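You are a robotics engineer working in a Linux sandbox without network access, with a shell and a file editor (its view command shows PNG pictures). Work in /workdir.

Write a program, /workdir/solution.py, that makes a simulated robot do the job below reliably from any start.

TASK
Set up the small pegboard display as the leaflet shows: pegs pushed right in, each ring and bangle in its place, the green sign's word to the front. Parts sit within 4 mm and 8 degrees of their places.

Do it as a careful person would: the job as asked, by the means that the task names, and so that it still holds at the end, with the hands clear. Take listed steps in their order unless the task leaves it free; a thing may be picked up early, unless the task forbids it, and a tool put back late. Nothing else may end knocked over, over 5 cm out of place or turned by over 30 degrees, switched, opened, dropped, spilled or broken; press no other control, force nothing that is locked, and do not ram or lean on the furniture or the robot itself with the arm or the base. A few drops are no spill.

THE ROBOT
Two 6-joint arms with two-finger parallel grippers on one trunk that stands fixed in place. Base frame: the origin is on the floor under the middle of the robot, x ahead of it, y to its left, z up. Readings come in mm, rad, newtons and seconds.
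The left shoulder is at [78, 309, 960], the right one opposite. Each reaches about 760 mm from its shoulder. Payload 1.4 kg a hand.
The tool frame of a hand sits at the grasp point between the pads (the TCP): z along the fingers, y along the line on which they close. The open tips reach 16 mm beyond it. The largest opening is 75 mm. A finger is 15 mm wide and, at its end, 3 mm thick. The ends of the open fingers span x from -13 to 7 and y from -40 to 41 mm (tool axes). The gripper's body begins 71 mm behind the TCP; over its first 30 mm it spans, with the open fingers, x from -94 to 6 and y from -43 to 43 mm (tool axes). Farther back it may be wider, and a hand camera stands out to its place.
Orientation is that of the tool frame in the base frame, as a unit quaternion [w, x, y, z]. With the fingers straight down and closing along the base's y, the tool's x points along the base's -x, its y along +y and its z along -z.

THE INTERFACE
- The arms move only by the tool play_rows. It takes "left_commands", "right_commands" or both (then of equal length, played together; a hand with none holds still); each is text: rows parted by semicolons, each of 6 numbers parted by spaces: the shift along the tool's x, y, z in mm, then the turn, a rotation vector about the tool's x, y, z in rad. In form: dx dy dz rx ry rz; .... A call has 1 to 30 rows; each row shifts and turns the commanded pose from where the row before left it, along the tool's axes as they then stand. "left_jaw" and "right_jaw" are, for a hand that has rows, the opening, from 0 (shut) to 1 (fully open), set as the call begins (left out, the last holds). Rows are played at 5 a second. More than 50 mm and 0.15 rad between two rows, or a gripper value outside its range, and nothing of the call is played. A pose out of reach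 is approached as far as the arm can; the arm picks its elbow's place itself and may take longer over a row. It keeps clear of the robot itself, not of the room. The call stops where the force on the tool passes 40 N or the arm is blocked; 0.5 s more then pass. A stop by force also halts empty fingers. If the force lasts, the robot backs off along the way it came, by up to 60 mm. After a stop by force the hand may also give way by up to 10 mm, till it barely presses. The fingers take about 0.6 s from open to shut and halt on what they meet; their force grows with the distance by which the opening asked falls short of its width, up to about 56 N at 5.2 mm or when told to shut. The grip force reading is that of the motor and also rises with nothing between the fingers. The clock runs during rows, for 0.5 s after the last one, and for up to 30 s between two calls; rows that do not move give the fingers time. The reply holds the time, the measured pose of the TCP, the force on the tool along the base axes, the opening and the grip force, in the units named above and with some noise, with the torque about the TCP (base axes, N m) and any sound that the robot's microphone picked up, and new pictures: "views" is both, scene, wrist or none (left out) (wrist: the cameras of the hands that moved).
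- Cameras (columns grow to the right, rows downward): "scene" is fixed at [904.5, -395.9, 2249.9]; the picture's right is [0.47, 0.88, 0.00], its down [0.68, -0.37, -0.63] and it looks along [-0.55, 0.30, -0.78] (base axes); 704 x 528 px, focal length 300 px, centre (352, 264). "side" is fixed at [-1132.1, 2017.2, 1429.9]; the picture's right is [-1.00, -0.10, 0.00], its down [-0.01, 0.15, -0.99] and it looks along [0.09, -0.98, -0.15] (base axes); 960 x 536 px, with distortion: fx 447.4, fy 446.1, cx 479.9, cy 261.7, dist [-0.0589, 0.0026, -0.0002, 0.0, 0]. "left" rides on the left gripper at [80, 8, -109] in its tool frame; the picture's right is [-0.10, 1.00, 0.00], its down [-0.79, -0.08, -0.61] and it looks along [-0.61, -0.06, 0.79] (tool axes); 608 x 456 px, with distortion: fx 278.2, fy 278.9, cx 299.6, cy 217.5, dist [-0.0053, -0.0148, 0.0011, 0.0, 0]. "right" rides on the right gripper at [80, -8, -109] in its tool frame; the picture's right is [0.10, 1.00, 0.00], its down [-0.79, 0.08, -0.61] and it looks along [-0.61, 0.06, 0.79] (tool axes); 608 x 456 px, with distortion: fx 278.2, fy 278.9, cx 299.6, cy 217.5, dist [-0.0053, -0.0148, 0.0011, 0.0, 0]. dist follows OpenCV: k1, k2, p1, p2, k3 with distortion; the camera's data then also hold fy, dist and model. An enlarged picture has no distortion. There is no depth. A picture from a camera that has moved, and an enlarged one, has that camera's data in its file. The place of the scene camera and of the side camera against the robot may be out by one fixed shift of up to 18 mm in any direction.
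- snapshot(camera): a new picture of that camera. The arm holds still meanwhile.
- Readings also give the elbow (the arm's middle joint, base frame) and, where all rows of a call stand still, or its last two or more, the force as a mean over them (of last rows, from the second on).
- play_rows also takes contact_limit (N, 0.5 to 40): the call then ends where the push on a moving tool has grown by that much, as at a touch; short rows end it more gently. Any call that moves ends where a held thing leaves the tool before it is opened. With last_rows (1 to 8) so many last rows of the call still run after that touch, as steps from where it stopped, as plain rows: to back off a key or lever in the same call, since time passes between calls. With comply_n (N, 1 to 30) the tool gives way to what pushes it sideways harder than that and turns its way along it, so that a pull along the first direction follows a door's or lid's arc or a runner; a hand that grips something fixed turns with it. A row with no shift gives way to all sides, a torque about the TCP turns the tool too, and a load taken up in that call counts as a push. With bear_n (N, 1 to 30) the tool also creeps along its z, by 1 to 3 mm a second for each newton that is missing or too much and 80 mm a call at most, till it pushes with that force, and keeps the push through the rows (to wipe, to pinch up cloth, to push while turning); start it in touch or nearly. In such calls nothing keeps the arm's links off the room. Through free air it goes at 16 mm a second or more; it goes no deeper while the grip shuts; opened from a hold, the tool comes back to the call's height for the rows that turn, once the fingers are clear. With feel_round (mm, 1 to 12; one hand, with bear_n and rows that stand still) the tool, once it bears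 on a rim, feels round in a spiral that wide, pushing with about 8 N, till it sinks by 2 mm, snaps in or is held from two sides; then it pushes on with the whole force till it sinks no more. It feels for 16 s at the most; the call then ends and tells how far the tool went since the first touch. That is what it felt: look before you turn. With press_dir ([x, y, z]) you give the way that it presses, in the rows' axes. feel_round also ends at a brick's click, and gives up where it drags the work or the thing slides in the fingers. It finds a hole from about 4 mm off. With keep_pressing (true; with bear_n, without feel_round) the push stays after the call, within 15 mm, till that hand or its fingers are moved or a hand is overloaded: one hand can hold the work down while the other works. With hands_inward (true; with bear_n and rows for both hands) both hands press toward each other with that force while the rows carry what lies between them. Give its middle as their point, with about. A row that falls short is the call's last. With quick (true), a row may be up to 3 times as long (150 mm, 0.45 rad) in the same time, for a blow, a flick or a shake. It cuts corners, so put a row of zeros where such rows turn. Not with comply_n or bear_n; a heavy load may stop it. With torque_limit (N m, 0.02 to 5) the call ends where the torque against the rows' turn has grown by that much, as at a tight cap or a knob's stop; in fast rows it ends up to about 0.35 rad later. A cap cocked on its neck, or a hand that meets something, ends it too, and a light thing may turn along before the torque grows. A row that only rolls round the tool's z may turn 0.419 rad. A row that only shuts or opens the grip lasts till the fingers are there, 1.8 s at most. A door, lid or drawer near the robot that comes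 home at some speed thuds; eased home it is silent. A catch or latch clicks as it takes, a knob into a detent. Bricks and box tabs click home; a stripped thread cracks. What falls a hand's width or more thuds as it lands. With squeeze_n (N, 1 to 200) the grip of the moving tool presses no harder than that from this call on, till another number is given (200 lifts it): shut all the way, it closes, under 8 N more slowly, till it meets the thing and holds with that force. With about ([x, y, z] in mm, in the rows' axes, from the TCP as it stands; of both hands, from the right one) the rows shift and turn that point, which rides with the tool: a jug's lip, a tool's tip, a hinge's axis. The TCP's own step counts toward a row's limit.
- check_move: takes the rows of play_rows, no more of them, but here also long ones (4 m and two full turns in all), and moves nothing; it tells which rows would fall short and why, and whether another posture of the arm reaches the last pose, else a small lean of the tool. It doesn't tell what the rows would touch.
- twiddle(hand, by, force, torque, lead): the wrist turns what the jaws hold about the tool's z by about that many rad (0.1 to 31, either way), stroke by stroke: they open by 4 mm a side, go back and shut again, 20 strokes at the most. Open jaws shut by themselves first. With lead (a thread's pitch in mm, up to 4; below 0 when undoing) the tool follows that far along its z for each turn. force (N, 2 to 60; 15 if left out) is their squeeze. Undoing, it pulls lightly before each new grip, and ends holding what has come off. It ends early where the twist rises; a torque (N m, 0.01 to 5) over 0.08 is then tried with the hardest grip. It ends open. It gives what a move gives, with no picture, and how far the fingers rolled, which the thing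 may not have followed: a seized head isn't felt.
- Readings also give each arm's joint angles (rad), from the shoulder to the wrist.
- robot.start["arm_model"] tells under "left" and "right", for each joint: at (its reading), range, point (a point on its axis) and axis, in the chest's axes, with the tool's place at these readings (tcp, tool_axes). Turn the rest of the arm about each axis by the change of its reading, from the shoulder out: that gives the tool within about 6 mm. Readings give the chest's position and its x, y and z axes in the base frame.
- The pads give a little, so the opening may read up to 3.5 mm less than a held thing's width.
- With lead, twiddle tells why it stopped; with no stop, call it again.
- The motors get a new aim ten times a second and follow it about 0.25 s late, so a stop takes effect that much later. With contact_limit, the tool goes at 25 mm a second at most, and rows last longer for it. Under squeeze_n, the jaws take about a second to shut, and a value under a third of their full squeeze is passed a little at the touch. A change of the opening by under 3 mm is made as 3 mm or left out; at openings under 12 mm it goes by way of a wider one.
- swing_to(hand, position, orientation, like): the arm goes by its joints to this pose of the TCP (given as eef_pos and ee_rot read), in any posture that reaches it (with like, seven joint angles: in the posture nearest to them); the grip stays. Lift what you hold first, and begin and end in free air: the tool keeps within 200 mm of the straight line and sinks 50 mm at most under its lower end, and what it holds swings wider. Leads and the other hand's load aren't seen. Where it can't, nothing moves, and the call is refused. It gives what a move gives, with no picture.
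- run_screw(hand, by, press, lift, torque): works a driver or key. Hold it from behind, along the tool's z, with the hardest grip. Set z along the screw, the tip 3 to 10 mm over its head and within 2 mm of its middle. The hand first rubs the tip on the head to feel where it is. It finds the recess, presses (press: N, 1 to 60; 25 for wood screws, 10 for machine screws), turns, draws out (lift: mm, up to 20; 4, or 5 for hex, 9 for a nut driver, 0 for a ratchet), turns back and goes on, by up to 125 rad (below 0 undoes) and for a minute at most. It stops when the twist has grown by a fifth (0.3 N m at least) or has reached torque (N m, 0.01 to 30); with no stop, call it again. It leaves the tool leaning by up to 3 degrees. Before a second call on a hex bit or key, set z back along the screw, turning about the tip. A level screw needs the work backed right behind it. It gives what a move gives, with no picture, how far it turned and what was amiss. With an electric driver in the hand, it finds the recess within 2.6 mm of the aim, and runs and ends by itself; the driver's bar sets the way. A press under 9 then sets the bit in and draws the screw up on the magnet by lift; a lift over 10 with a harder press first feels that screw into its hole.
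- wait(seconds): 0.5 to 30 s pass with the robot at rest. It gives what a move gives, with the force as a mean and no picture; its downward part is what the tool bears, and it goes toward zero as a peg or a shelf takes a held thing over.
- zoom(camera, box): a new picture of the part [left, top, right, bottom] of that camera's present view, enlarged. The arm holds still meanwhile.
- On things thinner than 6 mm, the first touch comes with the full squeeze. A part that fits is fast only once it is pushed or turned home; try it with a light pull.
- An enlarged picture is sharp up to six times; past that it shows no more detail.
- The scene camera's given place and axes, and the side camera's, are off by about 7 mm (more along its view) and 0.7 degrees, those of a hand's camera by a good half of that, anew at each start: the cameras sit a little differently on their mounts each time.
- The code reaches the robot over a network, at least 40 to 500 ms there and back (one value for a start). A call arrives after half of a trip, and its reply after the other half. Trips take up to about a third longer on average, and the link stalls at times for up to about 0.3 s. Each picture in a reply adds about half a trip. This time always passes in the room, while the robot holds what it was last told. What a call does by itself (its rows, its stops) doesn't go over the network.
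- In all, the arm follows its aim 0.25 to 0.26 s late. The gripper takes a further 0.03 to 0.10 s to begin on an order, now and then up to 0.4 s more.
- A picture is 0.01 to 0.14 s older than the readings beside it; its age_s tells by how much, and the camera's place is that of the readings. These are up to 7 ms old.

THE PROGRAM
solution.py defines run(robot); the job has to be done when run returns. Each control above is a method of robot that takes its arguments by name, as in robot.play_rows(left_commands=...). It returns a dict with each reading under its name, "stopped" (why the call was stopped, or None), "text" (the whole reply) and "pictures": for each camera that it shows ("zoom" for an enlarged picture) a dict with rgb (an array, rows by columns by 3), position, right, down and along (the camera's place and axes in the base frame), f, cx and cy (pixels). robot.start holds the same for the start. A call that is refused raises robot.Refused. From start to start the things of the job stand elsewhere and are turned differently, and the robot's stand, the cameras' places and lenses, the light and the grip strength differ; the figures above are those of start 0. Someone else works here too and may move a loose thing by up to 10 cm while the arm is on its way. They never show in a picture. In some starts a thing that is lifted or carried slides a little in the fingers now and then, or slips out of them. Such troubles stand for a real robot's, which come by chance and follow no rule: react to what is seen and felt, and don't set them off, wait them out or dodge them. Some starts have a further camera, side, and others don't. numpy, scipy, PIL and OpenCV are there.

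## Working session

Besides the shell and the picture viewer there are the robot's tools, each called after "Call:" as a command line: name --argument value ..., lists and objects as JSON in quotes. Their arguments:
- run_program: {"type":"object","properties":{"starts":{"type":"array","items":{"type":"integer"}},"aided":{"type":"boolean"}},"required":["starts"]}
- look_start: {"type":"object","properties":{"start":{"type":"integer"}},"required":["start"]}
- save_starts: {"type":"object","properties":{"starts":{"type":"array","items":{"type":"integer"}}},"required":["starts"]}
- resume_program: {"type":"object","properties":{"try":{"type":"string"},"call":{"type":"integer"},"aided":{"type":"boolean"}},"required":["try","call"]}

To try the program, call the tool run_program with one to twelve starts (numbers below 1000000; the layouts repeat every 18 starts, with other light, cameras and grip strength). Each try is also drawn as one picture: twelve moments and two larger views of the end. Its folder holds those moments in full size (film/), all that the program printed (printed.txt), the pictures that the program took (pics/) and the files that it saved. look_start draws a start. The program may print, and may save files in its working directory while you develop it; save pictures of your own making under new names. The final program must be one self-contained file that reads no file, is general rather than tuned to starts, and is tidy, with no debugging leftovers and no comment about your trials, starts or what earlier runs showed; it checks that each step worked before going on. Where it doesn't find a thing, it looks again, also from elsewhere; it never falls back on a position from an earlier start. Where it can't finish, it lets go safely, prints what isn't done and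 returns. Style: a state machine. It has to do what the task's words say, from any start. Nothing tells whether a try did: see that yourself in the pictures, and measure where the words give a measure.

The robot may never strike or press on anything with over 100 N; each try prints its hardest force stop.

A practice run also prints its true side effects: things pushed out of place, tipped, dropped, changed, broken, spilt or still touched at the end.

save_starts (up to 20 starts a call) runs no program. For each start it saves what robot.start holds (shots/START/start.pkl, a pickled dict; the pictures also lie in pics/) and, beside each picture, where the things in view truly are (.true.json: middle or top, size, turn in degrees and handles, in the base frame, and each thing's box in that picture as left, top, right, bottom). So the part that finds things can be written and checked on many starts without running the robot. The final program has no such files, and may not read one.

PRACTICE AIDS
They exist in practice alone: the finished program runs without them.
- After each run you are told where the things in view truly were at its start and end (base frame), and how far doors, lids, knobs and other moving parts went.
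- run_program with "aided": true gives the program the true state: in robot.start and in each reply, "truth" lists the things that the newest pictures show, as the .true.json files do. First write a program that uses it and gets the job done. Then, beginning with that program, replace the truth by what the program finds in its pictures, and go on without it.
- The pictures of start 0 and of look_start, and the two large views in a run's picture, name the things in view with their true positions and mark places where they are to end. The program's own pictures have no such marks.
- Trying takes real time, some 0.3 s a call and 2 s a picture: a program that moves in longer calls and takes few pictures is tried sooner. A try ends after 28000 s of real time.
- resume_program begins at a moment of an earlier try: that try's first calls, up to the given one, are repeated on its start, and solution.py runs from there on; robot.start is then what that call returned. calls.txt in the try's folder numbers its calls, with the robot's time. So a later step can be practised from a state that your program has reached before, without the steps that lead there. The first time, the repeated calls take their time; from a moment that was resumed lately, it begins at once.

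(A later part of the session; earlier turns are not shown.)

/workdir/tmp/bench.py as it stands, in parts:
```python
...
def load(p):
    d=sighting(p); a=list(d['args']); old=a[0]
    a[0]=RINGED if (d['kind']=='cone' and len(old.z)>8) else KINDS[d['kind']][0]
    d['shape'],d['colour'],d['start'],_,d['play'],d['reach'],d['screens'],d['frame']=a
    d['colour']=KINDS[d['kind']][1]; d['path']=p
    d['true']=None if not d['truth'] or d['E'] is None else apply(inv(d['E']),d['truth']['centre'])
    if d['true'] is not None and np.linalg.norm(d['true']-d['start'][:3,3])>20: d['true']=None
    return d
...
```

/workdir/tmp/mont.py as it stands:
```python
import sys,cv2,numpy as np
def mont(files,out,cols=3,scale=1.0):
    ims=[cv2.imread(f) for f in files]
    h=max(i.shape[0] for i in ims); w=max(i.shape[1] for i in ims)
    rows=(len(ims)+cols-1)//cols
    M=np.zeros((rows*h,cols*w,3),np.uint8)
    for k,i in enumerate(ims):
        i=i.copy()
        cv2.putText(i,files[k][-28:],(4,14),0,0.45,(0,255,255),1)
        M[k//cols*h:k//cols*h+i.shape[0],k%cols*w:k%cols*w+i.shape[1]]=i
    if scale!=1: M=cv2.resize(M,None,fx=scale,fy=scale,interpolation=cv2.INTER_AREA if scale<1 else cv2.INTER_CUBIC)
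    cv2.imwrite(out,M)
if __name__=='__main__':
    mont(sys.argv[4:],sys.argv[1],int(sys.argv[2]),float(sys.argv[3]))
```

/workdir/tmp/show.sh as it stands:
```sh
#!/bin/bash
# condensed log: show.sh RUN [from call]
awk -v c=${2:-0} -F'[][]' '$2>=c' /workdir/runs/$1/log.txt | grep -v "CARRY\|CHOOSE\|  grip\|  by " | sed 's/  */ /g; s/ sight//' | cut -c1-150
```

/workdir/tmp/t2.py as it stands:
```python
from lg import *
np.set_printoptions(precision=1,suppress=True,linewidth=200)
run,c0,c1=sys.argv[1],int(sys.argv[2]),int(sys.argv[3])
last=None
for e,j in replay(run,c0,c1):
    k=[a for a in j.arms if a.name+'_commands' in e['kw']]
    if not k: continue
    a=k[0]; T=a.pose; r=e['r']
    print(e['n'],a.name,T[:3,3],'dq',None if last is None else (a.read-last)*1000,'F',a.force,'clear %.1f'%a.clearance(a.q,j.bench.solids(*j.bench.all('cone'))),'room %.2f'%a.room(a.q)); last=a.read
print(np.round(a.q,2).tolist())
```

```bash
cd /workdir; bash tmp/show.sh 064_start64 | grep -n "PICK shelf" | head -3; bash tmp/show.sh 064_start64 | awk '/PICK shelf/{f=1} f' | grep -v "settle" | head -90 | cut -c1-120
```

```text
321:[891] PICK shelf 1706s
445:[1232] PICK shelf 2140s
[891] PICK shelf 1706s
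[895] shelf sup 0.99/0.99 n 101 d [ 0.2 0.3 -0.4] [-0. -0.1 -0.2] err [ 0.7 -0.2 -0.1]
[898] shelf sup 0.99/0.99 n 116 d [ 0.1 0.2 -0.2] [0. 0. 0.1] err [ 0.7 0. -0.3]
[906] shelf held sup 0.98/0.99 n 100 d [ 0.5 0.3 -0.5] [-0. 0. 0.] err [-0.3 -0.2 -0.2]
[906] HAND_OVER shelf 1725s
[909] shelf held sup 0.98/0.97 n 100 d [ 0. -0. 0.1] [-0.1 0.1 0.1] err [-0.8 -1.1 0.2]
[914] shelf held sup 0.84/0.87 n 223 d [ 1.3 1.9 -0.8] [-0.3 -0.1 -0.4] err [ 0.8 0.9 -0.7]
[924] shelf held sup 0.94/0.94 n 109 d [0.3 0.2 0.2] [ 0.2 -0.1 0.2] err [-0. 1.9 -1.7]
[924] PLACE shelf 1757s
[927] board sup 0.82/0.93 n 89 d [ 3. 2.3 -0.6] [-0.1 -0. 0.3] err [ 1.7 -0.6 -1.4]
[927] shelf held sup 0.96/0.96 n 109 d [-0. 0. 0.2] [-0.3 -0.1 0. ] err [ 2.6 0.2 -1. ]
[930] board sup 0.65/0.98 n 126 d [ 0.3 0.4 -0.4] [-0. 0. 0.2] err [ 2. 0.8 -0.8]
[930] shelf held sup 0.94/0.94 n 109 d [ 0.1 -0.1 -0.2] [0.1 0.1 0.1] err [ 2.7 0.6 -1.6]
[939] CHECK shelf 1777s
[941] board sup 0.78/0.89 n 130 d [-0.2 1.4 0.3] [-0.1 -0.1 0.1] err [ 1.9 1.2 -1.5]
[941] shelf sup 0.91/0.90 n 223 d [ 0.2 -0.2 -1.8] [-1.6 -2. -0. ] err [ 2.3 1.2 -1.5]
[941] misfit 1.8 mm 2.5 deg [ 0.31 -0.03 -1.82]
[941] PICK ring 1785s
[945] ring sup 0.93/0.93 n 76 d [-0.5 1. -0. ] [ 0.1 -0.1 -0. ] err [-0.3 1.8 0. ]
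[948] ring sup 0.88/0.90 n 67 d [-0.4 -0.2 0.2] [0.2 0. 0.1] err [-0.8 1.6 0.2]
[955] ring held sup 0.90/0.90 n 72 d [0. 0.1 0.4] [ 0.4 0.2 -0.3] err [ 0.7 1.4 -0.6]
[955] PLACE ring 1802s
[958] cone sup 0.98/0.98 n 83 d [0.5 0.2 0.4] [-0.6 0.1 0.2] err [ 0.7 -0.7 0.7]
[958] ring held sup 0.89/0.90 n 70 d [ 0.4 0. -0.6] [-0.2 -0. 0.1] err [ 1.5 0.1 -0.1]
[961] cone sup 0.91/0.88 n 78 d [-0.2 0.4 -0.1] [ 0.1 -0.1 -0. ] err [ 0.6 -0.2 0.6]
[961] ring held sup 0.87/0.87 n 71 d [ 0. -0. -0.1] [-0. 0. 0.] err [ 1.2 0.5 -0.5]
[1008] CHECK ring 1857s
[1010] cone sup 0.78/0.77 n 159 d [-0.9 -2. -0.7] [ 0.1 0. -0. ] err [ 1.7 -0.2 -0.2]
[1010] ring sup 0.92/0.98 n 105 d [ 0.5 0. -0.7] [0.7 2.6 0. ] err [ 2.2 -0.2 -0.9]
[1010] misfit 0.9 mm 2.7 deg [ 0.52 0. -0.7 ]
[1010] PICK cone 1859s
[1015] cone sup 0.98/0.98 n 128 d [-2. -0.1 0.5] [-0.1 0.4 0.1] err [-0.3 -0.2 0.4]
[1018] cone sup 0.95/0.95 n 129 d [0.4 0.2 0.4] [ 0.2 0.2 -0.2] err [ 0.1 -0. 0.8]
[1025] cone held sup 0.86/0.86 n 85 d [0.3 0. 0.3] [-0.3 -0.4 -0.1] err [ 1.5 -0.7 0.1]
[1025] PLACE cone 1885s
[1028] cone held sup 0.84/0.84 n 85 d [ 0.1 -0. -0.1] [ 0. -0.3 0. ] err [ 0.3 -1.8 0.5]
[1031] cone held sup 0.87/0.87 n 84 d [-0.3 0.1 0.4] [0.1 0.2 0.1] err [ 0.1 -0.4 0.9]
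[1043] cone sup 0.87/0.87 n 129 d [-0.1 -0.4 -0.6] [ 0.6 0.5 -0.3] err [-0.4 -0.6 0.3]
[1043] PICK cone 1909s
[1047] cone sup 0.93/0.93 n 116 d [0.1 0.1 0.4] [ 0.4 0.2 -0.2] err [-0.3 -0.6 0.7]
[1050] cone sup 0.91/0.91 n 132 d [ 0.4 -0.6 0.7] [ 0.7 0.2 -0.6] err [ 0.1 -1.2 1.5]
[1061] cone held sup 0.90/0.90 n 93 d [-0.9 0.1 -0.3] [-0.2 0.6 -0.2] err [ 0.1 -0.3 1.2]
[1061] PLACE cone 1927s
[1064] board sup 1.00/1.00 n 48 d [-0.8 -2. 0.4] [ 0.1 0.1 -0.3] err [ 1.1 0.2 -0.1]
[1064] shelf sup 0.95/0.96 n 160 d [-0.6 0.1 -0.3] [-0.1 0.1 0.3] err [ 0. 0.4 -1.2]
[1064] cone held sup 0.89/0.89 n 92 d [ 0.5 0. -0.5] [-0.1 -0.6 -0.1] err [ 1.1 -0.2 1.9]
[1067] board sup 0.83/0.94 n 65 d [ 0. -0.4 0.3] [-0.1 0. -0. ] err [ 1.1 -0.2 0.2]
[1067] shelf sup 0.89/0.94 n 97 d [-0.2 -0.1 -0.4] [-0.1 -0. 0.1] err [-0.1 -0.1 -1.3]
[1067] cone held FAILED sup 0.81/0.81 n 21 d [-0.7 0.1 0.3] [ 0.1 -1. 0.1] err [ 0.8 -0.1 0.3]
[1088] CHECK cone 1963s
[1093] board sup 0.89/0.99 n 125 d [-2.2 0.3 -0.5] [-0.3 -0.5 0. ] err [-1.1 -0.8 -1.3]
[1093] shelf sup 0.98/0.98 n 202 d [ 0.3 -0.8 0.1] [-0.1 -0.4 -0.4] err [-0.8 -1.9 -1. ]
[1093] cone sup 0.82/0.82 n 164 d [ 0.1 -2. 0.1] [-0.5 2.1 -0. ] err [ 0. -2. -1.6]
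[1093] misfit 2.0 mm 2.2 deg [ 1.35 -1.49 -0.03]
[1093] PICK ring 1972s
[1098] ring sup 0.98/0.98 n 137 d [-0.8 -0.7 -0.5] [ 0.1 -0.1 0.1] err [ 1.8 -0.3 -0.4]
[1101] ring sup 0.96/0.96 n 132 d [-0.4 0.8 0.3] [ 0.1 -0.1 0.1] err [ 1.5 0.6 -0.1]
[1111] ring held sup 0.95/0.97 n 78 d [0. 0.3 0.4] [-0.5 -0.3 0.2] err [ 1.2 0.3 -0.8]
[1111] PLACE ring 1989s
[1115] cone sup 0.99/0.91 n 99 d [ 0.5 0.7 -0.4] [-0.2 -0.6 -0.5] err [0.7 0.2 0.1]
[1115] ring held sup 0.99/0.99 n 76 d [ 0.3 -0.2 -0.4] [ 0.1 0.1 -0.1] err [0.2 0.5 0.3]
[1118] cone sup 0.97/0.89 n 93 d [-1.1 0.4 0.1] [ 0.1 -0.1 0. ] err [-0.4 0.6 0.2]
[1118] ring held sup 0.99/0.97 n 77 d [ 0. 0. -0.1] [ 0.1 0. -0. ] err [-0.6 1.6 -0.4]
[1141] CHECK ring 2023s
[1143] cone sup 0.81/0.80 n 169 d [-1.9 -2.5 -1.7] [-0.2 0.2 -0. ] err [ 1.7 1.2 -1.5]
[1143] ring sup 0.97/0.97 n 106 d [ 0. 0. -0.2] [-1.5 1.3 0. ] err [ 1.6 1.2 -1.7]
[1143] misfit 0.2 mm 2.0 deg [ 0.04 -0.06 -0.22]
[1143] PICK cone 2024s
[1147] cone sup 0.91/0.91 n 128 d [-1.2 -1.3 0.5] [-1.3 0.5 -0.6] err [ 0.5 -0.1 -1. ]
[1150] cone sup 0.88/0.88 n 124 d [ 0.2 -0.3 0.9] [-0.1 0.2 -0.4] err [ 0.7 -0.4 -0.1]
[1158] cone held sup 0.96/0.96 n 91 d [-0.3 -0.1 0.9] [-0.1 0.7 -0.1] err [ 0.4 0.3 -0.7]
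[1158] PLACE cone 2041s
[1162] board sup 0.82/0.82 n 50 d [1.3 0.5 0.3] [0. 0.1 0. ] err [ 0.1 -0.3 -1.1]
[1162] shelf sup 0.96/0.96 n 138 d [-0.3 0.9 -0. ] [-0.2 -0.2 0. ] err [ 0.2 -0.5 -0.8]
[1162] cone held sup 0.86/0.86 n 70 d [ 1.1 0. -1.3] [ 0.1 -0.2 0. ] err [-0.1 -0.2 0.9]
[1165] board sup 0.90/0.90 n 78 d [ 0. -0.3 -0. ] [-0.1 -0.1 -0. ] err [ 0.1 -0.6 -1.1]
[1165] shelf sup 0.60/0.96 n 102 d [-0.1 -0. -0.2] [ 0.5 0.1 -0. ] err [ 0.2 -0.9 -1.1]
[1165] cone held sup 0.98/0.98 n 88 d [ 1.2 0.1 -1.5] [-0.1 -0.2 -0.1] err [ 0.2 -1.1 0.5]
[1170] board sup 0.90/0.91 n 82 d [-0.1 0.4 -0.2] [-0. 0. 0.] err [ 0.1 -0.2 -1.3]
[1170] shelf sup 0.55/0.95 n 104 d [ 0.1 0.1 -0.3] [ 0.2 -0.1 0. ] err [ 0.2 -0.4 -1.5]
[1170] cone held sup 0.92/0.92 n 88 d [ 0.7 0.1 -0.9] [ 0.1 -0. 0. ] err [-0. -0.7 1.9]
[1193] CHECK cone 2100s
[1196] board sup 0.95/1.00 n 80 d [0. 0.9 0.9] [-0.1 0.3 0.3] err [ 0.1 0.7 -0.4]
[1196] shelf sup 0.96/0.97 n 181 d [1.1 0.4 0.6] [-0.6 -0. 0.1] err [-0.1 0.8 -0.2]
[1196] cone sup 0.93/0.93 n 165 d [ 0.3 -0.8 0. ] [0.7 0.3 0. ] err [ 0.1 0.4 -0.5]
[1196] misfit 0.9 mm 0.7 deg [ 0.75 -0.48 -0.05]
[1196] INSPECT orange 2105s
[1201] board sup 0.81/0.95 n 366 d [-0.9 -1.5 -0.3] [ 0. -0.4 -0.4] err [-0.8 -0.9 -0.6]
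[1204] board sup 0.93/0.92 n 362 d [2. 2.3 0.2] [ 0.1 -0.1 0.1] err [ 1.2 1.5 -0.4]
[1208] peg sup 0.59/0.60 n 186 d [ 0.8 0.2 -0.7] [-1. -1.2 -1. ] err [1.8 1.8 0.4]
```

```bash
cd /workdir; bash tmp/show.sh 064_start64 1208 | grep -v "settle" | head -42 | cut -c1-120; cat tmp/tru.py | head -20; cd tmp; python tru.py 064_start64 shelf 935 1300 | awk 'NR%3==0' | head -30
```

```text
[1208] peg sup 0.59/0.60 n 186 d [ 0.8 0.2 -0.7] [-1. -1.2 -1. ] err [1.8 1.8 0.4]
[1212] peg sup 0.49/0.60 n 186 d [ 1.9 -0.6 -0.7] [-0.9 -1.1 -1.1] err [ 3.7 0.4 -0. ]
[1216] peg sup 0.76/0.81 n 257 d [ 0.3 -0.7 -0. ] [0.1 0.1 1. ] err [ 2.8 0.3 -0.4]
[1220] peg sup 0.93/0.95 n 188 d [0. 0.4 0. ] [-0.2 -0.3 -0.5] err [2.4 1.9 0.2]
[1224] peg sup 0.68/0.81 n 325 d [1. 0.1 0.5] [ 0.5 0.5 -1.9] err [2.7 0.5 0.1]
[1228] peg sup 0.55/0.75 n 327 d [ 1.1 -1.2 0.2] [ 0.1 0.1 -0.2] err [ 2.7 -0.5 -0.2]
[1232] shelf sup 0.80/0.80 n 437 d [ 2. -0.6 -0.6] [0.6 0.5 0.4] err [ 3.6 1.1 -0.7]
[1232] inspect board 1.5/1 peg 1.7/3 peg 2.2/4 peg 1.5/2 peg 0.6/1 peg 1.0/2 peg 1.7/2 ring 0.9/3 cone 2.0/2 ring 0.2/2 
[1232] PICK shelf 2140s
[1237] shelf sup 0.87/0.86 n 119 d [ 1.9 -2.2 -0. ] [-0.3 -0.5 0.3] err [ 5.4 -1.1 -0.8]
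[1240] shelf sup 0.89/0.89 n 94 d [ 0.1 -0.4 0.4] [0.6 1.1 0.8] err [ 5.6 -1.6 -0.4]
[1247] shelf held sup 0.87/0.87 n 101 d [ 0.7 0.3 -2.2] [0. 1.5 0.2] err [ 4.7 -0.1 -0.3]
[1247] PLACE shelf 2163s
[1250] board sup 0.50/0.98 n 125 d [ 1.4 -1.3 0.2] [ 0.4 0.5 -0.1] err [ 1.6 0.1 -0.2]
[1250] shelf held sup 0.94/0.98 n 99 d [ 1.8 0.2 -2.7] [ 0.1 2.1 -0.3] err [1.8 0.7 0.4]
[1253] board sup 0.54/0.93 n 157 d [-2. -2. -0.3] [ 0.2 0.1 -0.3] err [-0.4 -0.8 0.4]
[1253] shelf held sup 0.86/0.95 n 99 d [ 0.1 -0. -0. ] [ 0. 0. -0.] err [-0.1 -1.7 -0.2]
[1258] board sup 0.58/0.99 n 149 d [-0.7 -0.6 -0.1] [-0. 0.1 -0.1] err [-1.1 -1.4 0.3]
[1258] shelf held sup 0.85/0.95 n 98 d [ 0. -0. -0.1] [-0.1 0. 0.1] err [-1.5 -2.3 -0. ]
[1283] CHECK shelf 2231s
[1285] board sup 0.52/0.87 n 141 d [ 1.7 1. -0.3] [0.1 0. 0.1] err [ 0.5 -0.5 0. ]
[1285] shelf FAILED sup 0.13/0.28 n 143 d [-2.3 1.7 -0.1] [-0.1 -0.4 0.2] err [ 4. -3.3 15.1]
[1285] shelf FAILED sup 0.13/0.24 n 139 d [ 0.3 -0.1 -0.8] [-0.5 -0.9 0.3] err [ 6.5 -5.1 14.3]
[1288] board sup 0.95/0.96 n 130 d [-0.9 -0.8 0.5] [-0.3 -0. -0.1] err [-0.4 -1.3 0.6]
[1288] shelf FAILED sup 0.17/0.22 n 233 d [-1.8 1.3 0.1] [0.1 0.6 0.1] err [ 3.6 -4.8 15.5]
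[1288] shelf FAILED sup 0.18/0.24 n 232 d [-2.4 2. 0.1] [-0.1 0.5 0.6] err [ 3. -4.1 15.5]
[1288] TROUBLE the shelf is not where it was ['check']
[1288] misfit 0.0 mm 0.0 deg [0. 0. 0.]
[1288] RECOVER shelf 2239s
[1288] SEARCH shelf 2239s
[1291] board sup 0.69/0.90 n 261 d [ 0.3 -0. 0.2] [ 0.1 -0. -0. ] err [-0.1 -1.3 0.8]
[1293] shelf FAILED sup 0.19/0.25 n 214 d [ 0.8 0. -0.9] [1. 0.5 0.7] err [ 6.6 -6.1 14.7]
[1293] shelf FAILED sup 0.16/0.23 n 212 d [-0.9 1.6 -0.9] [0.5 0. 0.5] err [ 4.8 -4.5 14.7]
[1297] board sup 0.59/0.88 n 282 d [1.9 1.1 0. ] [ 0.1 -0. -0. ] err [ 1.9 -0.2 0.9]
[1299] shelf FAILED sup 0.13/0.23 n 215 d [-1.6 1.4 -0.2] [-0.5 -1.1 -0.5] err [ 6.1 -3.6 15.6]
[1299] shelf FAILED sup 0.13/0.24 n 215 d [-1.5 1.3 -0.3] [-0.8 -1.4 -0.8] err [ 6.2 -3.6 15.5]
[1303] board sup 0.71/0.97 n 334 d [-2.1 -0.5 -0.6] [-0.1 0. 0.1] err [-0.2 -0.6 0.3]
[1305] shelf FAILED sup 0.16/0.25 n 231 d [-2.2 1. 0.5] [-0.5 -0.1 0.6] err [ 3.3 -4.4 15.6]
[1305] shelf FAILED sup 0.14/0.26 n 232 d [-2.3 1. 0.5] [-0.5 -0.1 0.4] err [ 3.3 -4.4 15.6]
[1331] TROUBLE the shelf is not where it was ['search']
[1331] RECOVER shelf 2325s
[1331] SEARCH shelf 2325s
"true offsets of all mounted things in the board's frame"
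import sys,pickle; sys.path.insert(0,'/workdir/dev')
from job import *
np.set_printoptions(precision=1,suppress=True,linewidth=200)
def places():
    d={'display peg':[peg_place(h) for h in PEG_HOLES],'ring shelf':[SHELF_PLACE],'ring cone':[SHELF_PLACE@r for r in RECESSES],
       'wide band ring':[SHELF_PLACE@r@RING_PLACE for r in RECESSES],'resin bangle':[bangle_place(c) for c in BANGLE_HOLES],'header sign':[SIGN_PLACE]}
    return {k:np.array([T[:3,3] for T in v]) for k,v in d.items()}
def offsets(truth):
    f=[t for t in truth if t['name']=='display foot']; b=[t for t in truth if t['name']=='small pegboard']
    if not f or not b: return []
    B=pose(p=b[0]['centre'])@turn('z',(f[0]['yaw']+180)%180-90)
    out=[]
    for t in truth:
        if t['name'] in places() and 'centre' in t:
            p=apply(inv(B),t['centre']); d=p-places()[t['name']]; k=np.linalg.norm(d,axis=1).argmin()
            if np.linalg.norm(d[k])<15: out.append((t['name'],k,d[k]))
    return out
if __name__=='__main__':
    for e in pickle.load(open('/workdir/runs/%s/log.pkl'%sys.argv[1],'rb')):
937 0[-0.4 -0.7 -2. ]
940 0[-0.4 -0.7 -2. ]
943 0[-0.4 -0.7 -2. ]
946 0[-0.4 -0.7 -2. ]
949 0[-0.4 -0.7 -2. ]
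952 0[-0.4 -0.7 -2. ]
955 0[-0.4 -0.7 -2. ]
958 0[-0.4 -0.7 -2. ]
961 0[ 0.4 -0.  -1. ]
964 0[ 0.4 -0.  -1. ]
967 0[ 0.4 -0.  -1. ]
970 0[ 0.4 -0.  -1. ]
973 0[ 0.4 -0.  -1. ]
976 0[ 0.4 -0.  -1. ]
979 0[ 0.4 -0.  -1. ]
982 0[ 0.4 -0.  -1. ]
985 0[ 0.4 -0.  -1. ]
988 0[ 0.4 -0.  -1. ]
991 0[ 0.4 -0.  -1. ]
994 0[ 0.4 -0.  -1. ]
997 0[ 0.4 -0.  -1. ]
1000 0[ 0.4 -0.  -1. ]
1003 0[ 0.4 -0.  -1. ]
1006 0[ 0.4 -0.  -1. ]
1009 0[ 0.4 -0.  -2. ]
1012 0[ 0.4 -0.  -1. ]
1015 0[ 0.4 -0.  -1. ]
1018 0[ 0.4 -0.  -1. ]
1021 0[ 0.4 -0.  -1. ]
1024 0[ 0.4 -0.  -1. ]
```

```bash
cd /workdir; bash tmp/show.sh 064_start72 | grep -n "PICK\|TROUBLE" | tail -12; bash tmp/show.sh 064_start72 | awk '/PICK ring/{n++} n>=2' | head -36 | cut -c1-125
```

```text
270:[706] PICK shelf 1438s
292:[760] PICK cone 1524s
305:[800] PICK ring 1575s
326:[875] PICK cone 1654s
350:[919] PICK ring 1722s
371:[975] PICK cone 1782s
384:[1012] PICK cone 1825s
388:[1030] TROUBLE the cone is not where it was ['carry', 'inspect_hand']
391:[1065] TROUBLE the cone is not where it was ['search']
394:[1098] TROUBLE the cone is not where it was ['search']
397:[1131] TROUBLE the cone is not where it was ['search']
400:[1164] TROUBLE the cone is not where it was ['search']
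[919] PICK ring 1722s
[924] ring sup 1.00/1.00 n 134 d [2.1 0.6 0.5] [-0.2 -0.6 0. ] err [1.6 1.1 0.1]
[927] ring sup 0.95/0.95 n 130 d [ 0.2 0.3 -0.3] [-0.1 -0.5 -0.1] err [ 1.7 1.4 -0.2]
[929] settle 1.06 in 1
[934] ring held sup 0.88/0.92 n 75 d [0.2 0.7 0.3] [-0.1 -0. -0. ] err [ 2.1 1.3 -0.4]
[934] PLACE ring 1740s
[937] cone sup 0.99/0.98 n 89 d [4.2 0.2 0.1] [-0.3 -0.2 -0.1] err [3. 0.8 0.5]
[937] ring held sup 0.95/0.95 n 76 d [-0.5 -0. 1.3] [ 0.3 0.6 -0.2] err [ 5.1 0.9 -0.3]
[940] cone sup 0.97/0.92 n 79 d [-1.8 0.2 -0.2] [ 0. -0.2 -0. ] err [1.3 1. 0.4]
[940] ring held sup 0.93/0.93 n 75 d [ 0.5 -0. -1.1] [-0.1 -0.7 0.1] err [ 4.1 0.4 -0.8]
[944] settle 0.54 in 4
[946] cone sup 0.96/0.91 n 85 d [ 0.1 0. -0. ] [-0. -0.2 -0.1] err [1.4 1. 0.3]
[946] ring held sup 0.95/0.95 n 76 d [ 0.1 -0.1 -0.3] [ 0.1 -0. -0.1] err [ 3.1 1.1 -1.4]
[949] settle 0.58 in 2
[957] settle 0.38 in 8
[961] settle 0.47 in 4
[968] settle 0.66 in 7
[973] CHECK ring 1781s
[975] cone sup 0.79/0.79 n 152 d [-5.1 0.1 -1.1] [ 0.2 -0. 0. ] err [ 4.3 1. -0.8]
[975] ring sup 0.93/0.98 n 105 d [ 0.3 -0. -0.5] [-0.5 2.6 -0. ] err [ 4.5 1. -1.2]
[975] misfit 0.5 mm 2.7 deg [ 0.25 -0.01 -0.46]
[975] PICK cone 1782s
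[979] cone sup 0.93/0.93 n 201 d [-1.5 -1.2 0.5] [-0.2 0.9 0.2] err [ 2.8 -0.2 -0.3]
[982] cone sup 0.95/0.95 n 193 d [-0.1 -0.2 -0.3] [-0.2 0.3 0.2] err [ 2.7 -0.4 -0.6]
[985] settle 1.09 in 2
[990] cone held sup 0.79/0.79 n 127 d [0. 0.5 0.2] [-0. -0.1 -0.1] err [ 3. -0.8 0.1]
[990] PLACE cone 1800s
[993] cone held sup 0.81/0.81 n 127 d [-0. -0. 0.3] [ 0.4 1.6 -0.4] err [2.5 1.3 0.1]
[996] cone held sup 0.81/0.80 n 127 d [-0.1 -0. 0.1] [-0.3 -1. 0.3] err [ 2.8 1. -0.3]
[998] settle 0.99 in 2
[1000] cone held sup 0.78/0.78 n 126 d [ 0.2 0.3 -0.1] [ 1.7 1.5 -1.7] err [ 1.7 1.9 -0.8]
[1003] settle 0.55 in 2
[1006] settle 1.19 in 3
[1012] cone sup 0.73/0.73 n 193 d [ 0.3 0.7 -0.4] [-0.5 0.2 -0.1] err [1.8 1.4 0.8]
[1012] PICK cone 1825s
[1016] cone sup 0.87/0.87 n 181 d [ 0.7 0.7 -1. ] [-0.1 0.1 -0.2] err [ 2.5 2.1 -0.2]
```

```bash
cd /workdir; bash tmp/show.sh 064_start68 | awk '/PICK shelf/{n++} n>=1' | awk '/PICK ring|PICK cone/{f=1} f' | head -75 | cut -c1-125
```

```text
[812] PICK cone 1684s
[817] cone sup 0.97/0.90 n 116 d [ 1.2 -1.8 -0.5] [ 0.3 -0.3 -0.1] err [ 0.8 -1.4 -0.3]
[820] cone sup 0.99/0.91 n 106 d [ 0.1 -0.1 -0.1] [ 0.1 -0. -0.1] err [ 0.9 -1.5 -0.5]
[827] settle 0.64 in 6
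[832] cone held sup 0.97/0.97 n 67 d [ 0.1 0.1 -0.3] [-0. -0.4 0. ] err [ 2.1 -1.3 -0.4]
[832] PLACE cone 1717s
[835] cone held sup 0.97/0.95 n 65 d [-0.1 0. 0.1] [-0. -1.6 0. ] err [ 1.2 -0.1 -0.4]
[838] cone held sup 0.93/0.97 n 67 d [ 0.1 0. -0.1] [ 0.2 -0.9 -0.2] err [ 0.6 -0.2 -0.9]
[851] settle 0.67 in 12
[853] settle 0.34 in 2
[859] cone sup 0.96/0.91 n 117 d [-0.1 1.3 0.2] [ 0. -0.2 0. ] err [0.3 1.5 0.1]
[859] PICK ring 1748s
[864] ring sup 0.95/0.95 n 129 d [1.7 1.3 0.6] [-0.2 -0.4 -0.1] err [1.7 0.6 0.7]
[867] ring sup 0.94/0.94 n 126 d [-0.5 0.1 0.5] [-0.3 -0.6 -0.2] err [1.2 0.6 1.3]
[869] settle 1.11 in 1
[874] ring held sup 0.93/0.93 n 68 d [-0.1 -0.4 -0.6] [ 0.5 -0.1 -0.5] err [ 0.8 -0.5 1.3]
[874] PLACE ring 1764s
[878] cone sup 0.98/0.98 n 86 d [-0.6 1.2 0.5] [0.2 0. 0.1] err [-0.4 2.6 0.7]
[878] ring held sup 0.88/0.91 n 67 d [-0.2 0.3 0.8] [-0.3 1.2 0.3] err [-0.6 1.7 1.1]
[881] cone sup 0.99/0.97 n 73 d [-0.5 -1.1 0.7] [0.3 0. 0.2] err [-0.9 1.5 1.3]
[881] ring held sup 0.74/0.93 n 68 d [ 0.1 0. -0. ] [ 0. 0.4 -0. ] err [-0. 1.4 0.6]
[886] settle 1.21 in 5
[888] cone sup 0.96/0.89 n 71 d [ 0.7 -1.3 0.4] [ 0.2 -0.1 0.1] err [-0.1 0.2 1.8]
[888] ring held sup 0.76/0.93 n 68 d [ 0.2 -0. -0.3] [-0. 0.1 0. ] err [0.9 0.6 0.4]
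[893] settle 2.85 in 4
[893] TROUBLE the ring does not come down to its place ['place', 'lower']
[893] RECOVER ring 1786s
[898] ring held sup 0.82/0.91 n 68 d [-0.2 0. 0.1] [-0.1 -0.4 0.1] err [-0.7 2.1 1.5]
[898] PLACE ring 1792s
[901] cone sup 0.96/0.95 n 76 d [-1.8 -1. -0.2] [ 0.3 -0.1 0.1] err [-0.9 1.1 1.6]
[901] ring held sup 0.82/0.83 n 84 d [1.6 0. 0.2] [ 0.5 8.6 -0.6] err [-1.1 0.9 0.1]
[904] cone sup 1.00/1.00 n 55 d [-1. -8.5 0.6] [-0. -0. -0.1] err [-1.8 -7.4 2.1]
[904] ring held sup 0.76/0.84 n 88 d [ 0.2 0.2 -0.3] [-0.1 0.4 0.1] err [ 1.1 -0.6 -0.3]
[906] settle 1.01 in 2
[908] cone sup 0.98/0.98 n 56 d [-0.5 -1.2 0.3] [-0.1 -0.1 -0.2] err [-2.3 -8.6 2.4]
[908] ring held sup 0.78/0.79 n 86 d [-0.3 0. 0.5] [-0.2 0.1 0.2] err [ 0.6 0.2 -0.3]
[908] TROUBLE the place of the ring has moved ['place']
[908] RECOVER ring 1802s
[912] ring held sup 0.79/0.80 n 89 d [ 0. 0.1 -0.1] [-0. -0.1 0. ] err [-0. 1.1 -0.3]
[912] PLACE ring 1806s
[915] cone sup 0.99/0.96 n 71 d [ 3.6 7.1 -0.3] [0.2 0.1 0.2] err [ 1.2 -1.4 2.1]
[915] ring held sup 0.77/0.82 n 84 d [ 0.2 -0.1 -0.2] [ 0.3 0.1 -0.4] err [ 1.4 -0.3 -0.4]
[918] cone sup 0.98/0.97 n 58 d [-1.5 -3.5 0.2] [ 0.1 -0. 0.1] err [-0.3 -5. 2.3]
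[918] ring held sup 0.82/0.84 n 85 d [ 0.5 0.2 -0.7] [ 0.3 -0. -0.5] err [ 0.7 -0.6 -0.5]
[920] settle 0.81 in 2
[922] cone sup 1.00/1.00 n 54 d [-1.7 -3.3 -0.4] [0. 0. 0.] err [-1.9 -8.3 2. ]
[922] ring held sup 0.81/0.81 n 86 d [-0.2 0.2 0.1] [-0.4 0. 0.5] err [ 0.7 -0.3 -0.5]
[931] settle 0.78 in 9
[933] cone sup 0.97/0.95 n 59 d [-0.5 -1.4 0.4] [-0. -0. -0.1] err [-2.4 -9.7 2.4]
[933] ring held sup 0.78/0.80 n 86 d [-0.1 0. 0.1] [-0. 0. 0.] err [ 0.1 -0.6 -0.3]
[933] TROUBLE the place of the ring has moved ['place']
[933] RECOVER ring 1825s
[937] ring held sup 0.77/0.78 n 86 d [ 0.1 0. -0.2] [-0.3 -0. 0.5] err [ 0.9 -0.7 -0.4]
[937] PLACE ring 1829s
[940] cone sup 0.95/0.95 n 76 d [ 1.6 10.3 -0.3] [ 0.1 -0. 0.1] err [-0.9 0.6 2. ]
[940] ring held sup 0.78/0.83 n 86 d [ 0.2 0. -0.1] [ 0.4 -0.1 -0.5] err [-2.1 0.8 -0.5]
[943] cone sup 0.98/0.96 n 57 d [-2.2 -6.5 0.2] [ 0. -0. 0.] err [-3. -5.9 2.3]
[943] ring held sup 0.79/0.79 n 85 d [ 0.2 0.1 -0.3] [ 0.1 0. -0.2] err [-1.5 0.4 -0.8]
[950] settle 1.18 in 7
[952] cone sup 1.00/1.00 n 55 d [ 1.3 -3.1 -0.2] [-0. -0. -0.] err [-1.7 -9. 2. ]
[952] ring held sup 0.79/0.81 n 85 d [-0.1 0.1 0. ] [-0.2 0. 0.3] err [ 0.6 -1. -0.6]
[952] TROUBLE the place of the ring has moved ['place']
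[952] RECOVER ring 1843s
[956] ring held sup 0.81/0.82 n 85 d [-0. 0.1 0. ] [-0.1 0.1 0.2] err [-2.7 0.4 -1. ]
[956] PLACE ring 1847s
[959] cone sup 1.00/1.00 n 71 d [ 1.7 8.4 -0.1] [0.2 0. 0.3] err [-0.1 -0.7 2. ]
[959] ring held sup 0.76/0.79 n 85 d [ 0.1 0.1 -0. ] [ 0.1 -0.1 -0.2] err [-1.1 -0.1 -0.6]
[962] cone sup 1.00/0.95 n 55 d [-2.2 -5.1 0.2] [ 0. -0.1 -0.2] err [-2.2 -5.8 2.1]
[962] ring held sup 0.81/0.81 n 83 d [ 0.1 -0.1 -0.1] [ 0.1 0. -0.1] err [-1.8 -0.2 -0.6]
[964] settle 1.47 in 2
[966] cone sup 1.00/1.00 n 55 d [-0.7 -2.6 -0.2] [0. 0. 0.1] err [-2.9 -8.4 2. ]
[966] ring held sup 0.78/0.79 n 85 d [-0.1 0.1 0.1] [ 0. 0. -0.] err [-1.7 -0.1 -0.4]
[968] settle 0.61 in 1
[971] settle 0.40 in 3
[975] settle 3.48 in 4
```

```bash
cd /workdir; bash tmp/show.sh 064_start72 1012 | head -14 | cut -c1-200; ls runs/064_start72/s10[23]* runs/064_start68/s08[89]* runs/064_start68/s090*; python tmp/mont.py tmp/m.jpg 3 0.6 runs/064_start68/s0888.jpg runs/064_start68/s0901.jpg runs/064_start68/s0904.jpg runs/064_start72/s1019.jpg $(ls runs/064_start72/pics/* | grep -v json | tail -46 | head -2); cd tmp; python t2.py 064_start68 886 894 | cut -c1-200
```

```text
[1012] cone sup 0.73/0.73 n 193 d [ 0.3 0.7 -0.4] [-0.5 0.2 -0.1] err [1.8 1.4 0.8]
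[1012] PICK cone 1825s
[1016] cone sup 0.87/0.87 n 181 d [ 0.7 0.7 -1. ] [-0.1 0.1 -0.2] err [ 2.5 2.1 -0.2]
[1019] cone sup 0.81/0.81 n 197 d [-0.3 0.1 -0.2] [-0. 0.4 -0.7] err [ 2.2 2.1 -0.4]
[1025] settle 0.71 in 5
[1030] TROUBLE the cone is not where it was ['carry', 'inspect_hand']
[1030] RECOVER cone 1842s
[1031] SEARCH cone 1843s
[1065] TROUBLE the cone is not where it was ['search']
[1065] RECOVER cone 1937s
[1065] SEARCH cone 1937s
[1098] TROUBLE the cone is not where it was ['search']
[1098] RECOVER cone 2026s
[1098] SEARCH cone 2026s
runs/064_start68/s0881.jpg
runs/064_start68/s0888.jpg
runs/064_start68/s0898.jpg
runs/064_start68/s0901.jpg
runs/064_start68/s0904.jpg
runs/064_start68/s0908.jpg
886 right [338.1 263.4 813.5] dq None F [-1.3 -1.   0.2] clear 30.0 room 0.62
887 right [338.3 263.5 813.7] dq [-0.1 -0.2 -0.2 -0.3  0.3  0.3] F [ 0.1 -0.2 -0.1] clear 30.0 room 0.62
889 right [337.5 260.8 804.5] dq [  0.2  -0.9  43.4 -47.1   4.6  -4.8] F [ 2.5  6.  -0.6] clear 30.0 room 0.67
890 right [337.8 260.4 803. ] dq [-1.   0.2  7.4 -9.8 -3.5  0.7] F [-0.4 -0.7 -0.4] clear 29.1 room 0.67
891 right [337.  261.5 803.9] dq [ 1.3 -1.   0.7 -3.5 -2.   0.4] F [ 2.1  4.7 -1.8] clear 29.3 room 0.67
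892 right [337.5 261.  802.6] dq [-0.2  1.2  2.6 -3.2  5.6 -0.1] F [ 2.2  2.7 -1. ] clear 28.2 room 0.68
893 right [337.9 260.6 802.8] dq [-0.8 -1.3  2.3 -1.8 -0.3 -0.1] F [ 1.6  4.1 -1.8] clear 28.2 room 0.68
894 right [336.8 259.5 799.9] dq [ 0.7  1.4  6.7 -3.3 -0.2  0.2] F [1.1 1.2 0.7] clear 26.1 room 0.69
[1.1, 1.06, 1.14, 0.14, 1.52, -0.01]ls: cannot access 'runs/064_start72/s10[23]*': No such file or directory
```

View /workdir/tmp/m.jpg

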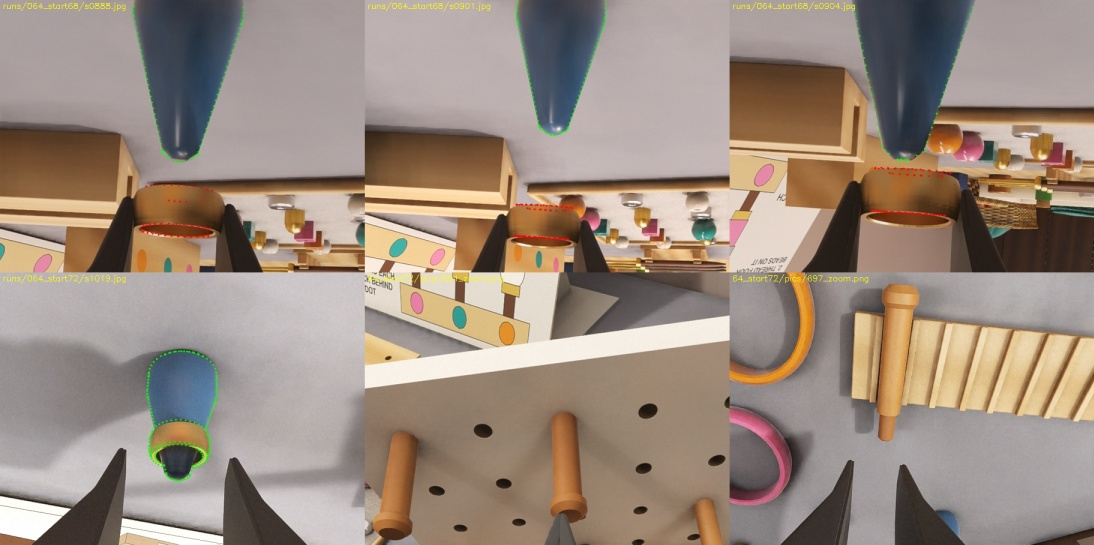

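```bash
cd /workdir; grep "^\[10[123]" runs/064_start72/log.txt | cut -c1-120 | sed -n 3,12p; ls runs/064_start72/pics | grep -v json | sort -n | awk -F_ '$1>=1019 && $1<1045' | tr '\n' ' '; cd tmp; python t2.py 064_start72 1020 1031 | cut -c1-200; cat lg.py | head -40; python - <<'EOF'
import pickle
for e in pickle.load(open('/workdir/runs/064_start72/log.pkl','rb'))[1024:1031]:
    print(type(e), [ (k if not isinstance(k,dict) else list(k)[:3]) for k in e][:6] if not isinstance(e,dict) else list(e)[:12])
    break
EOF
```

```text
[1012] CHOOSE cone 1825s
[1012] PICK cone 1825s
[1016]   sight cone   sup 0.87/0.87 n 181 d [ 0.7  0.7 -1. ] [-0.1  0.1 -0.2] err [ 2.5  2.1 -0.2]
[1019]   sight cone   sup 0.81/0.81 n 197 d [-0.3  0.1 -0.2] [-0.   0.4 -0.7] err [ 2.2  2.1 -0.4]
[1025]   settle 0.71 in 5
[1026]   grip right 26.7
[1028]   by right 6
[1028] CARRY cone 1841s
[1030]   TROUBLE the cone is not where it was ['carry', 'inspect_hand']
[1030] RECOVER cone 1842s
1039_zoom.png 1043_zoom.png 1020 right [ 602.8 -151.9  763.7] dq None F [-0.7  0.2  1.2] clear 10.9 room 0.67
1021 right [ 605.1 -150.6  763. ] dq [ -1.6   3.7  -1.  -12.7  -6.4   0. ] F [0.6 0.4 1.5] clear 10.3 room 0.66
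1022 right [ 601.  -152.2  760.4] dq [-0.9 -0.2  6.  10.8  4.1 -0.2] F [-3.3 -1.3  0.4] clear 7.6 room 0.67
1023 right [ 601.5 -152.   760.8] dq [ 0.2 -1.   1.  -3.  -0.  -0. ] F [-2.2 -0.8 -0.5] clear 8.0 room 0.67
1024 right [ 603.7 -151.3  763.1] dq [ 2.  -1.1 -4.8 -2.6  0.1  0.3] F [ 3.8  0.4 -1.1] clear 10.3 room 0.67
1025 right [ 603.7 -151.1  762. ] dq [-0.   2.7 -1.3 -0.5 -2.3 -2.3] F [3.3 0.7 1.3] clear 9.3 room 0.67
1026 right [ 603.1 -151.5  762.2] dq [-0.7 -0.5 -0.7  4.4  2.1  0.2] F [0.3 0.  0. ] clear 9.5 room 0.66
1027 right [ 596.8 -153.3  768.6] dq [  0.9 -10.6 -16.4  59.7   0.4  -0.2] F [-0.3 -0.2 -2.7] clear 15.8 room 0.65
1028 right [ 601.5 -151.6  820.8] dq [  0.5 -75.1 -62.9 111.9  -0.4   0.2] F [10.8  3.6 -1. ] clear 30.0 room 0.59
1029 right [ 601.6 -151.6  820.9] dq [-1.3  0.1 -0.3 -0.3 -0.2  0.3] F [-2.6 -0.7 -1.2] clear 30.0 room 0.59
1031 right [ 601.7 -151.6  821.1] dq [-0.  -0.2 -0.2 -0.3  0.1 -0. ] F [-1.8 -0.6 -1.1] clear 30.0 room 0.58
[0.28, 0.99, 1.03, 0.62, 1.6, 0.02]
"offline access to a run: job state at a mark and arm poses at calls"
import sys; sys.path.insert(0,'/workdir/dev')
from dbg import *
import os
def at(run,call):
    f='/workdir/runs/'+run
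    m=max(int(x[:-4]) for x in os.listdir(f+'/marks') if int(x[:-4])<=call)
    j,state,E,start=unmark(f,m); return j,state,E,m
def replay(run,c0,c1):
    j,state,E,m=at(run,c0)
    for e in pickle.load(open('/workdir/runs/%s/log.pkl'%run,'rb')):
        if m<e['n']<=c1:
            if 'left_eef_pos' in e['r']:
                for a in j.arms: a.update(e['r'])
            if e['n']>=c0: yield e,j

def sighting(path):
    d=pickle.load(open(path,'rb')); v=d['view']; v.rgb=cv2.imdecode(v.rgb,1); v.open=v.free(); return d
def views_of(run):
    f='/workdir/runs/'+run; log=pickle.load(open(f+'/log.pkl','rb')); pics=sorted(glob.glob(f+'/pics/*.json'),key=lambda p:int(os.path.basename(p).split('_')[0]))
    shots=[e for e in log if e['name'] in('zoom','snapshot')]; out={}
    for e,p in zip(shots,pics[-len(shots):]):
        for e2,j in replay(run,e['n']-1,e['n']): pass
        d=json.load(open(p)); d['rgb']=cv2.imread(p[:-4]+'png')[...,::-1]
        out[e['n']]=View(next(a for a in j.arms if a.name==e['kw']['camera']),d),j
    return out
<class 'dict'> ['n', 'name', 'kw', 'r']
```

```bash
cd /workdir; python - <<'EOF'
import pickle,numpy as np
for e in pickle.load(open('/workdir/runs/064_start72/log.pkl','rb')):
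    if 1025<=e['n']<=1040:
        r=e['r']; kw={k:(v if 'commands' not in k else np.array([x.split() for x in v.split(';')],float).sum(0).round(2).tolist()+[v.count(';')+1]) for k,v in e['kw'].items()}
        tr=[(t['name'][-4:],np.round(t['centre'],1).tolist()) for t in r.get('truth') or [] if t['name'] in('ring cone','wide band ring') and t['centre'][1]<0]
        if e['n']<1032: print(e['n'],e['name'],kw,r.get('right_finger_gap'),r.get('right_gripper_force'),r.get('stopped'),r.get('right_eef_pos'),tr,[l for l in r.get('text','').split('\n') if l and not l.startswith(('left','right','chest','clock','truth'))])
EOF
ls runs/064_start72/film; python tmp/mont.py tmp/m.jpg 2 0.8 runs/064_start72/pics/1039_zoom.png runs/064_start72/pics/1043_zoom.png; ls runs/064_start72/pics | wc -l; ls -t runs/064_start72/pics | head -3
```

```text
1025 play_rows {'right_commands': [7.11, 0.99, 3.48, -0.0, 0.02, -0.01, 2]} 39.6 0.0 None [620.2, -135.0, 773.4] [('cone', [624.0, -145.0, 764.0]), ('ring', [625.0, -145.0, 774.0])] []
1026 play_rows {'squeeze_n': 200, 'right_jaw': 0.0, 'right_commands': [-6.08, 0.31, -4.36, -0.0, -0.01, 0.01, 6]} 26.7 56.2 None [619.8, -135.7, 773.5] [('cone', [624.0, -144.0, 764.0]), ('ring', [624.0, -144.0, 774.0])] []
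1027 play_rows {'right_commands': [-16.98, -1.37, -23.28, 0.0, -0.01, 0.0, 3]} 26.7 55.9 None [613.6, -137.3, 779.3] [('cone', [617.0, -146.0, 768.0]), ('ring', [618.0, -146.0, 778.0])] []
1028 play_rows {'right_commands': [-27.75, -1.94, -38.43, -0.0, -0.02, -0.0, 8]} 21.1 55.7 None [617.9, -135.5, 832.0] [('cone', [578.0, -176.0, 750.0]), ('ring', [622.0, -144.0, 807.0])] []
1029 play_rows {'right_commands': [6.13, -0.46, 6.5, -0.0, 0.01, -0.0, 3]} 21.1 56.3 None [618.3, -136.0, 832.0] [('cone', [578.0, -176.0, 750.0]), ('ring', [623.0, -144.0, 808.0])] []
1030 zoom {'camera': 'right', 'box': [184, 110, 418, 286]} None None None None [('cone', [578.0, -176.0, 750.0]), ('ring', [623.0, -144.0, 808.0])] ['2.58 times; it has an f, cx and cy of its own']
1031 play_rows {'right_commands': [-0.12, -0.69, 0.08, 0.0, -0.0, 0.0, 3]} 21.1 56.2 None [618.4, -136.0, 832.2] [('cone', [578.0, -176.0, 750.0]), ('ring', [623.0, -144.0, 808.0])] []
00_0s.png
01_47s.png
02_96s.png
03_190s.png
04_297s.png
05_453s.png
06_736s.png
07_908s.png
08_1122s.png
09_1379s.png
10_1697s.png
11_2075s.png
444
000_left.json
000_left.png
000_right.json
```

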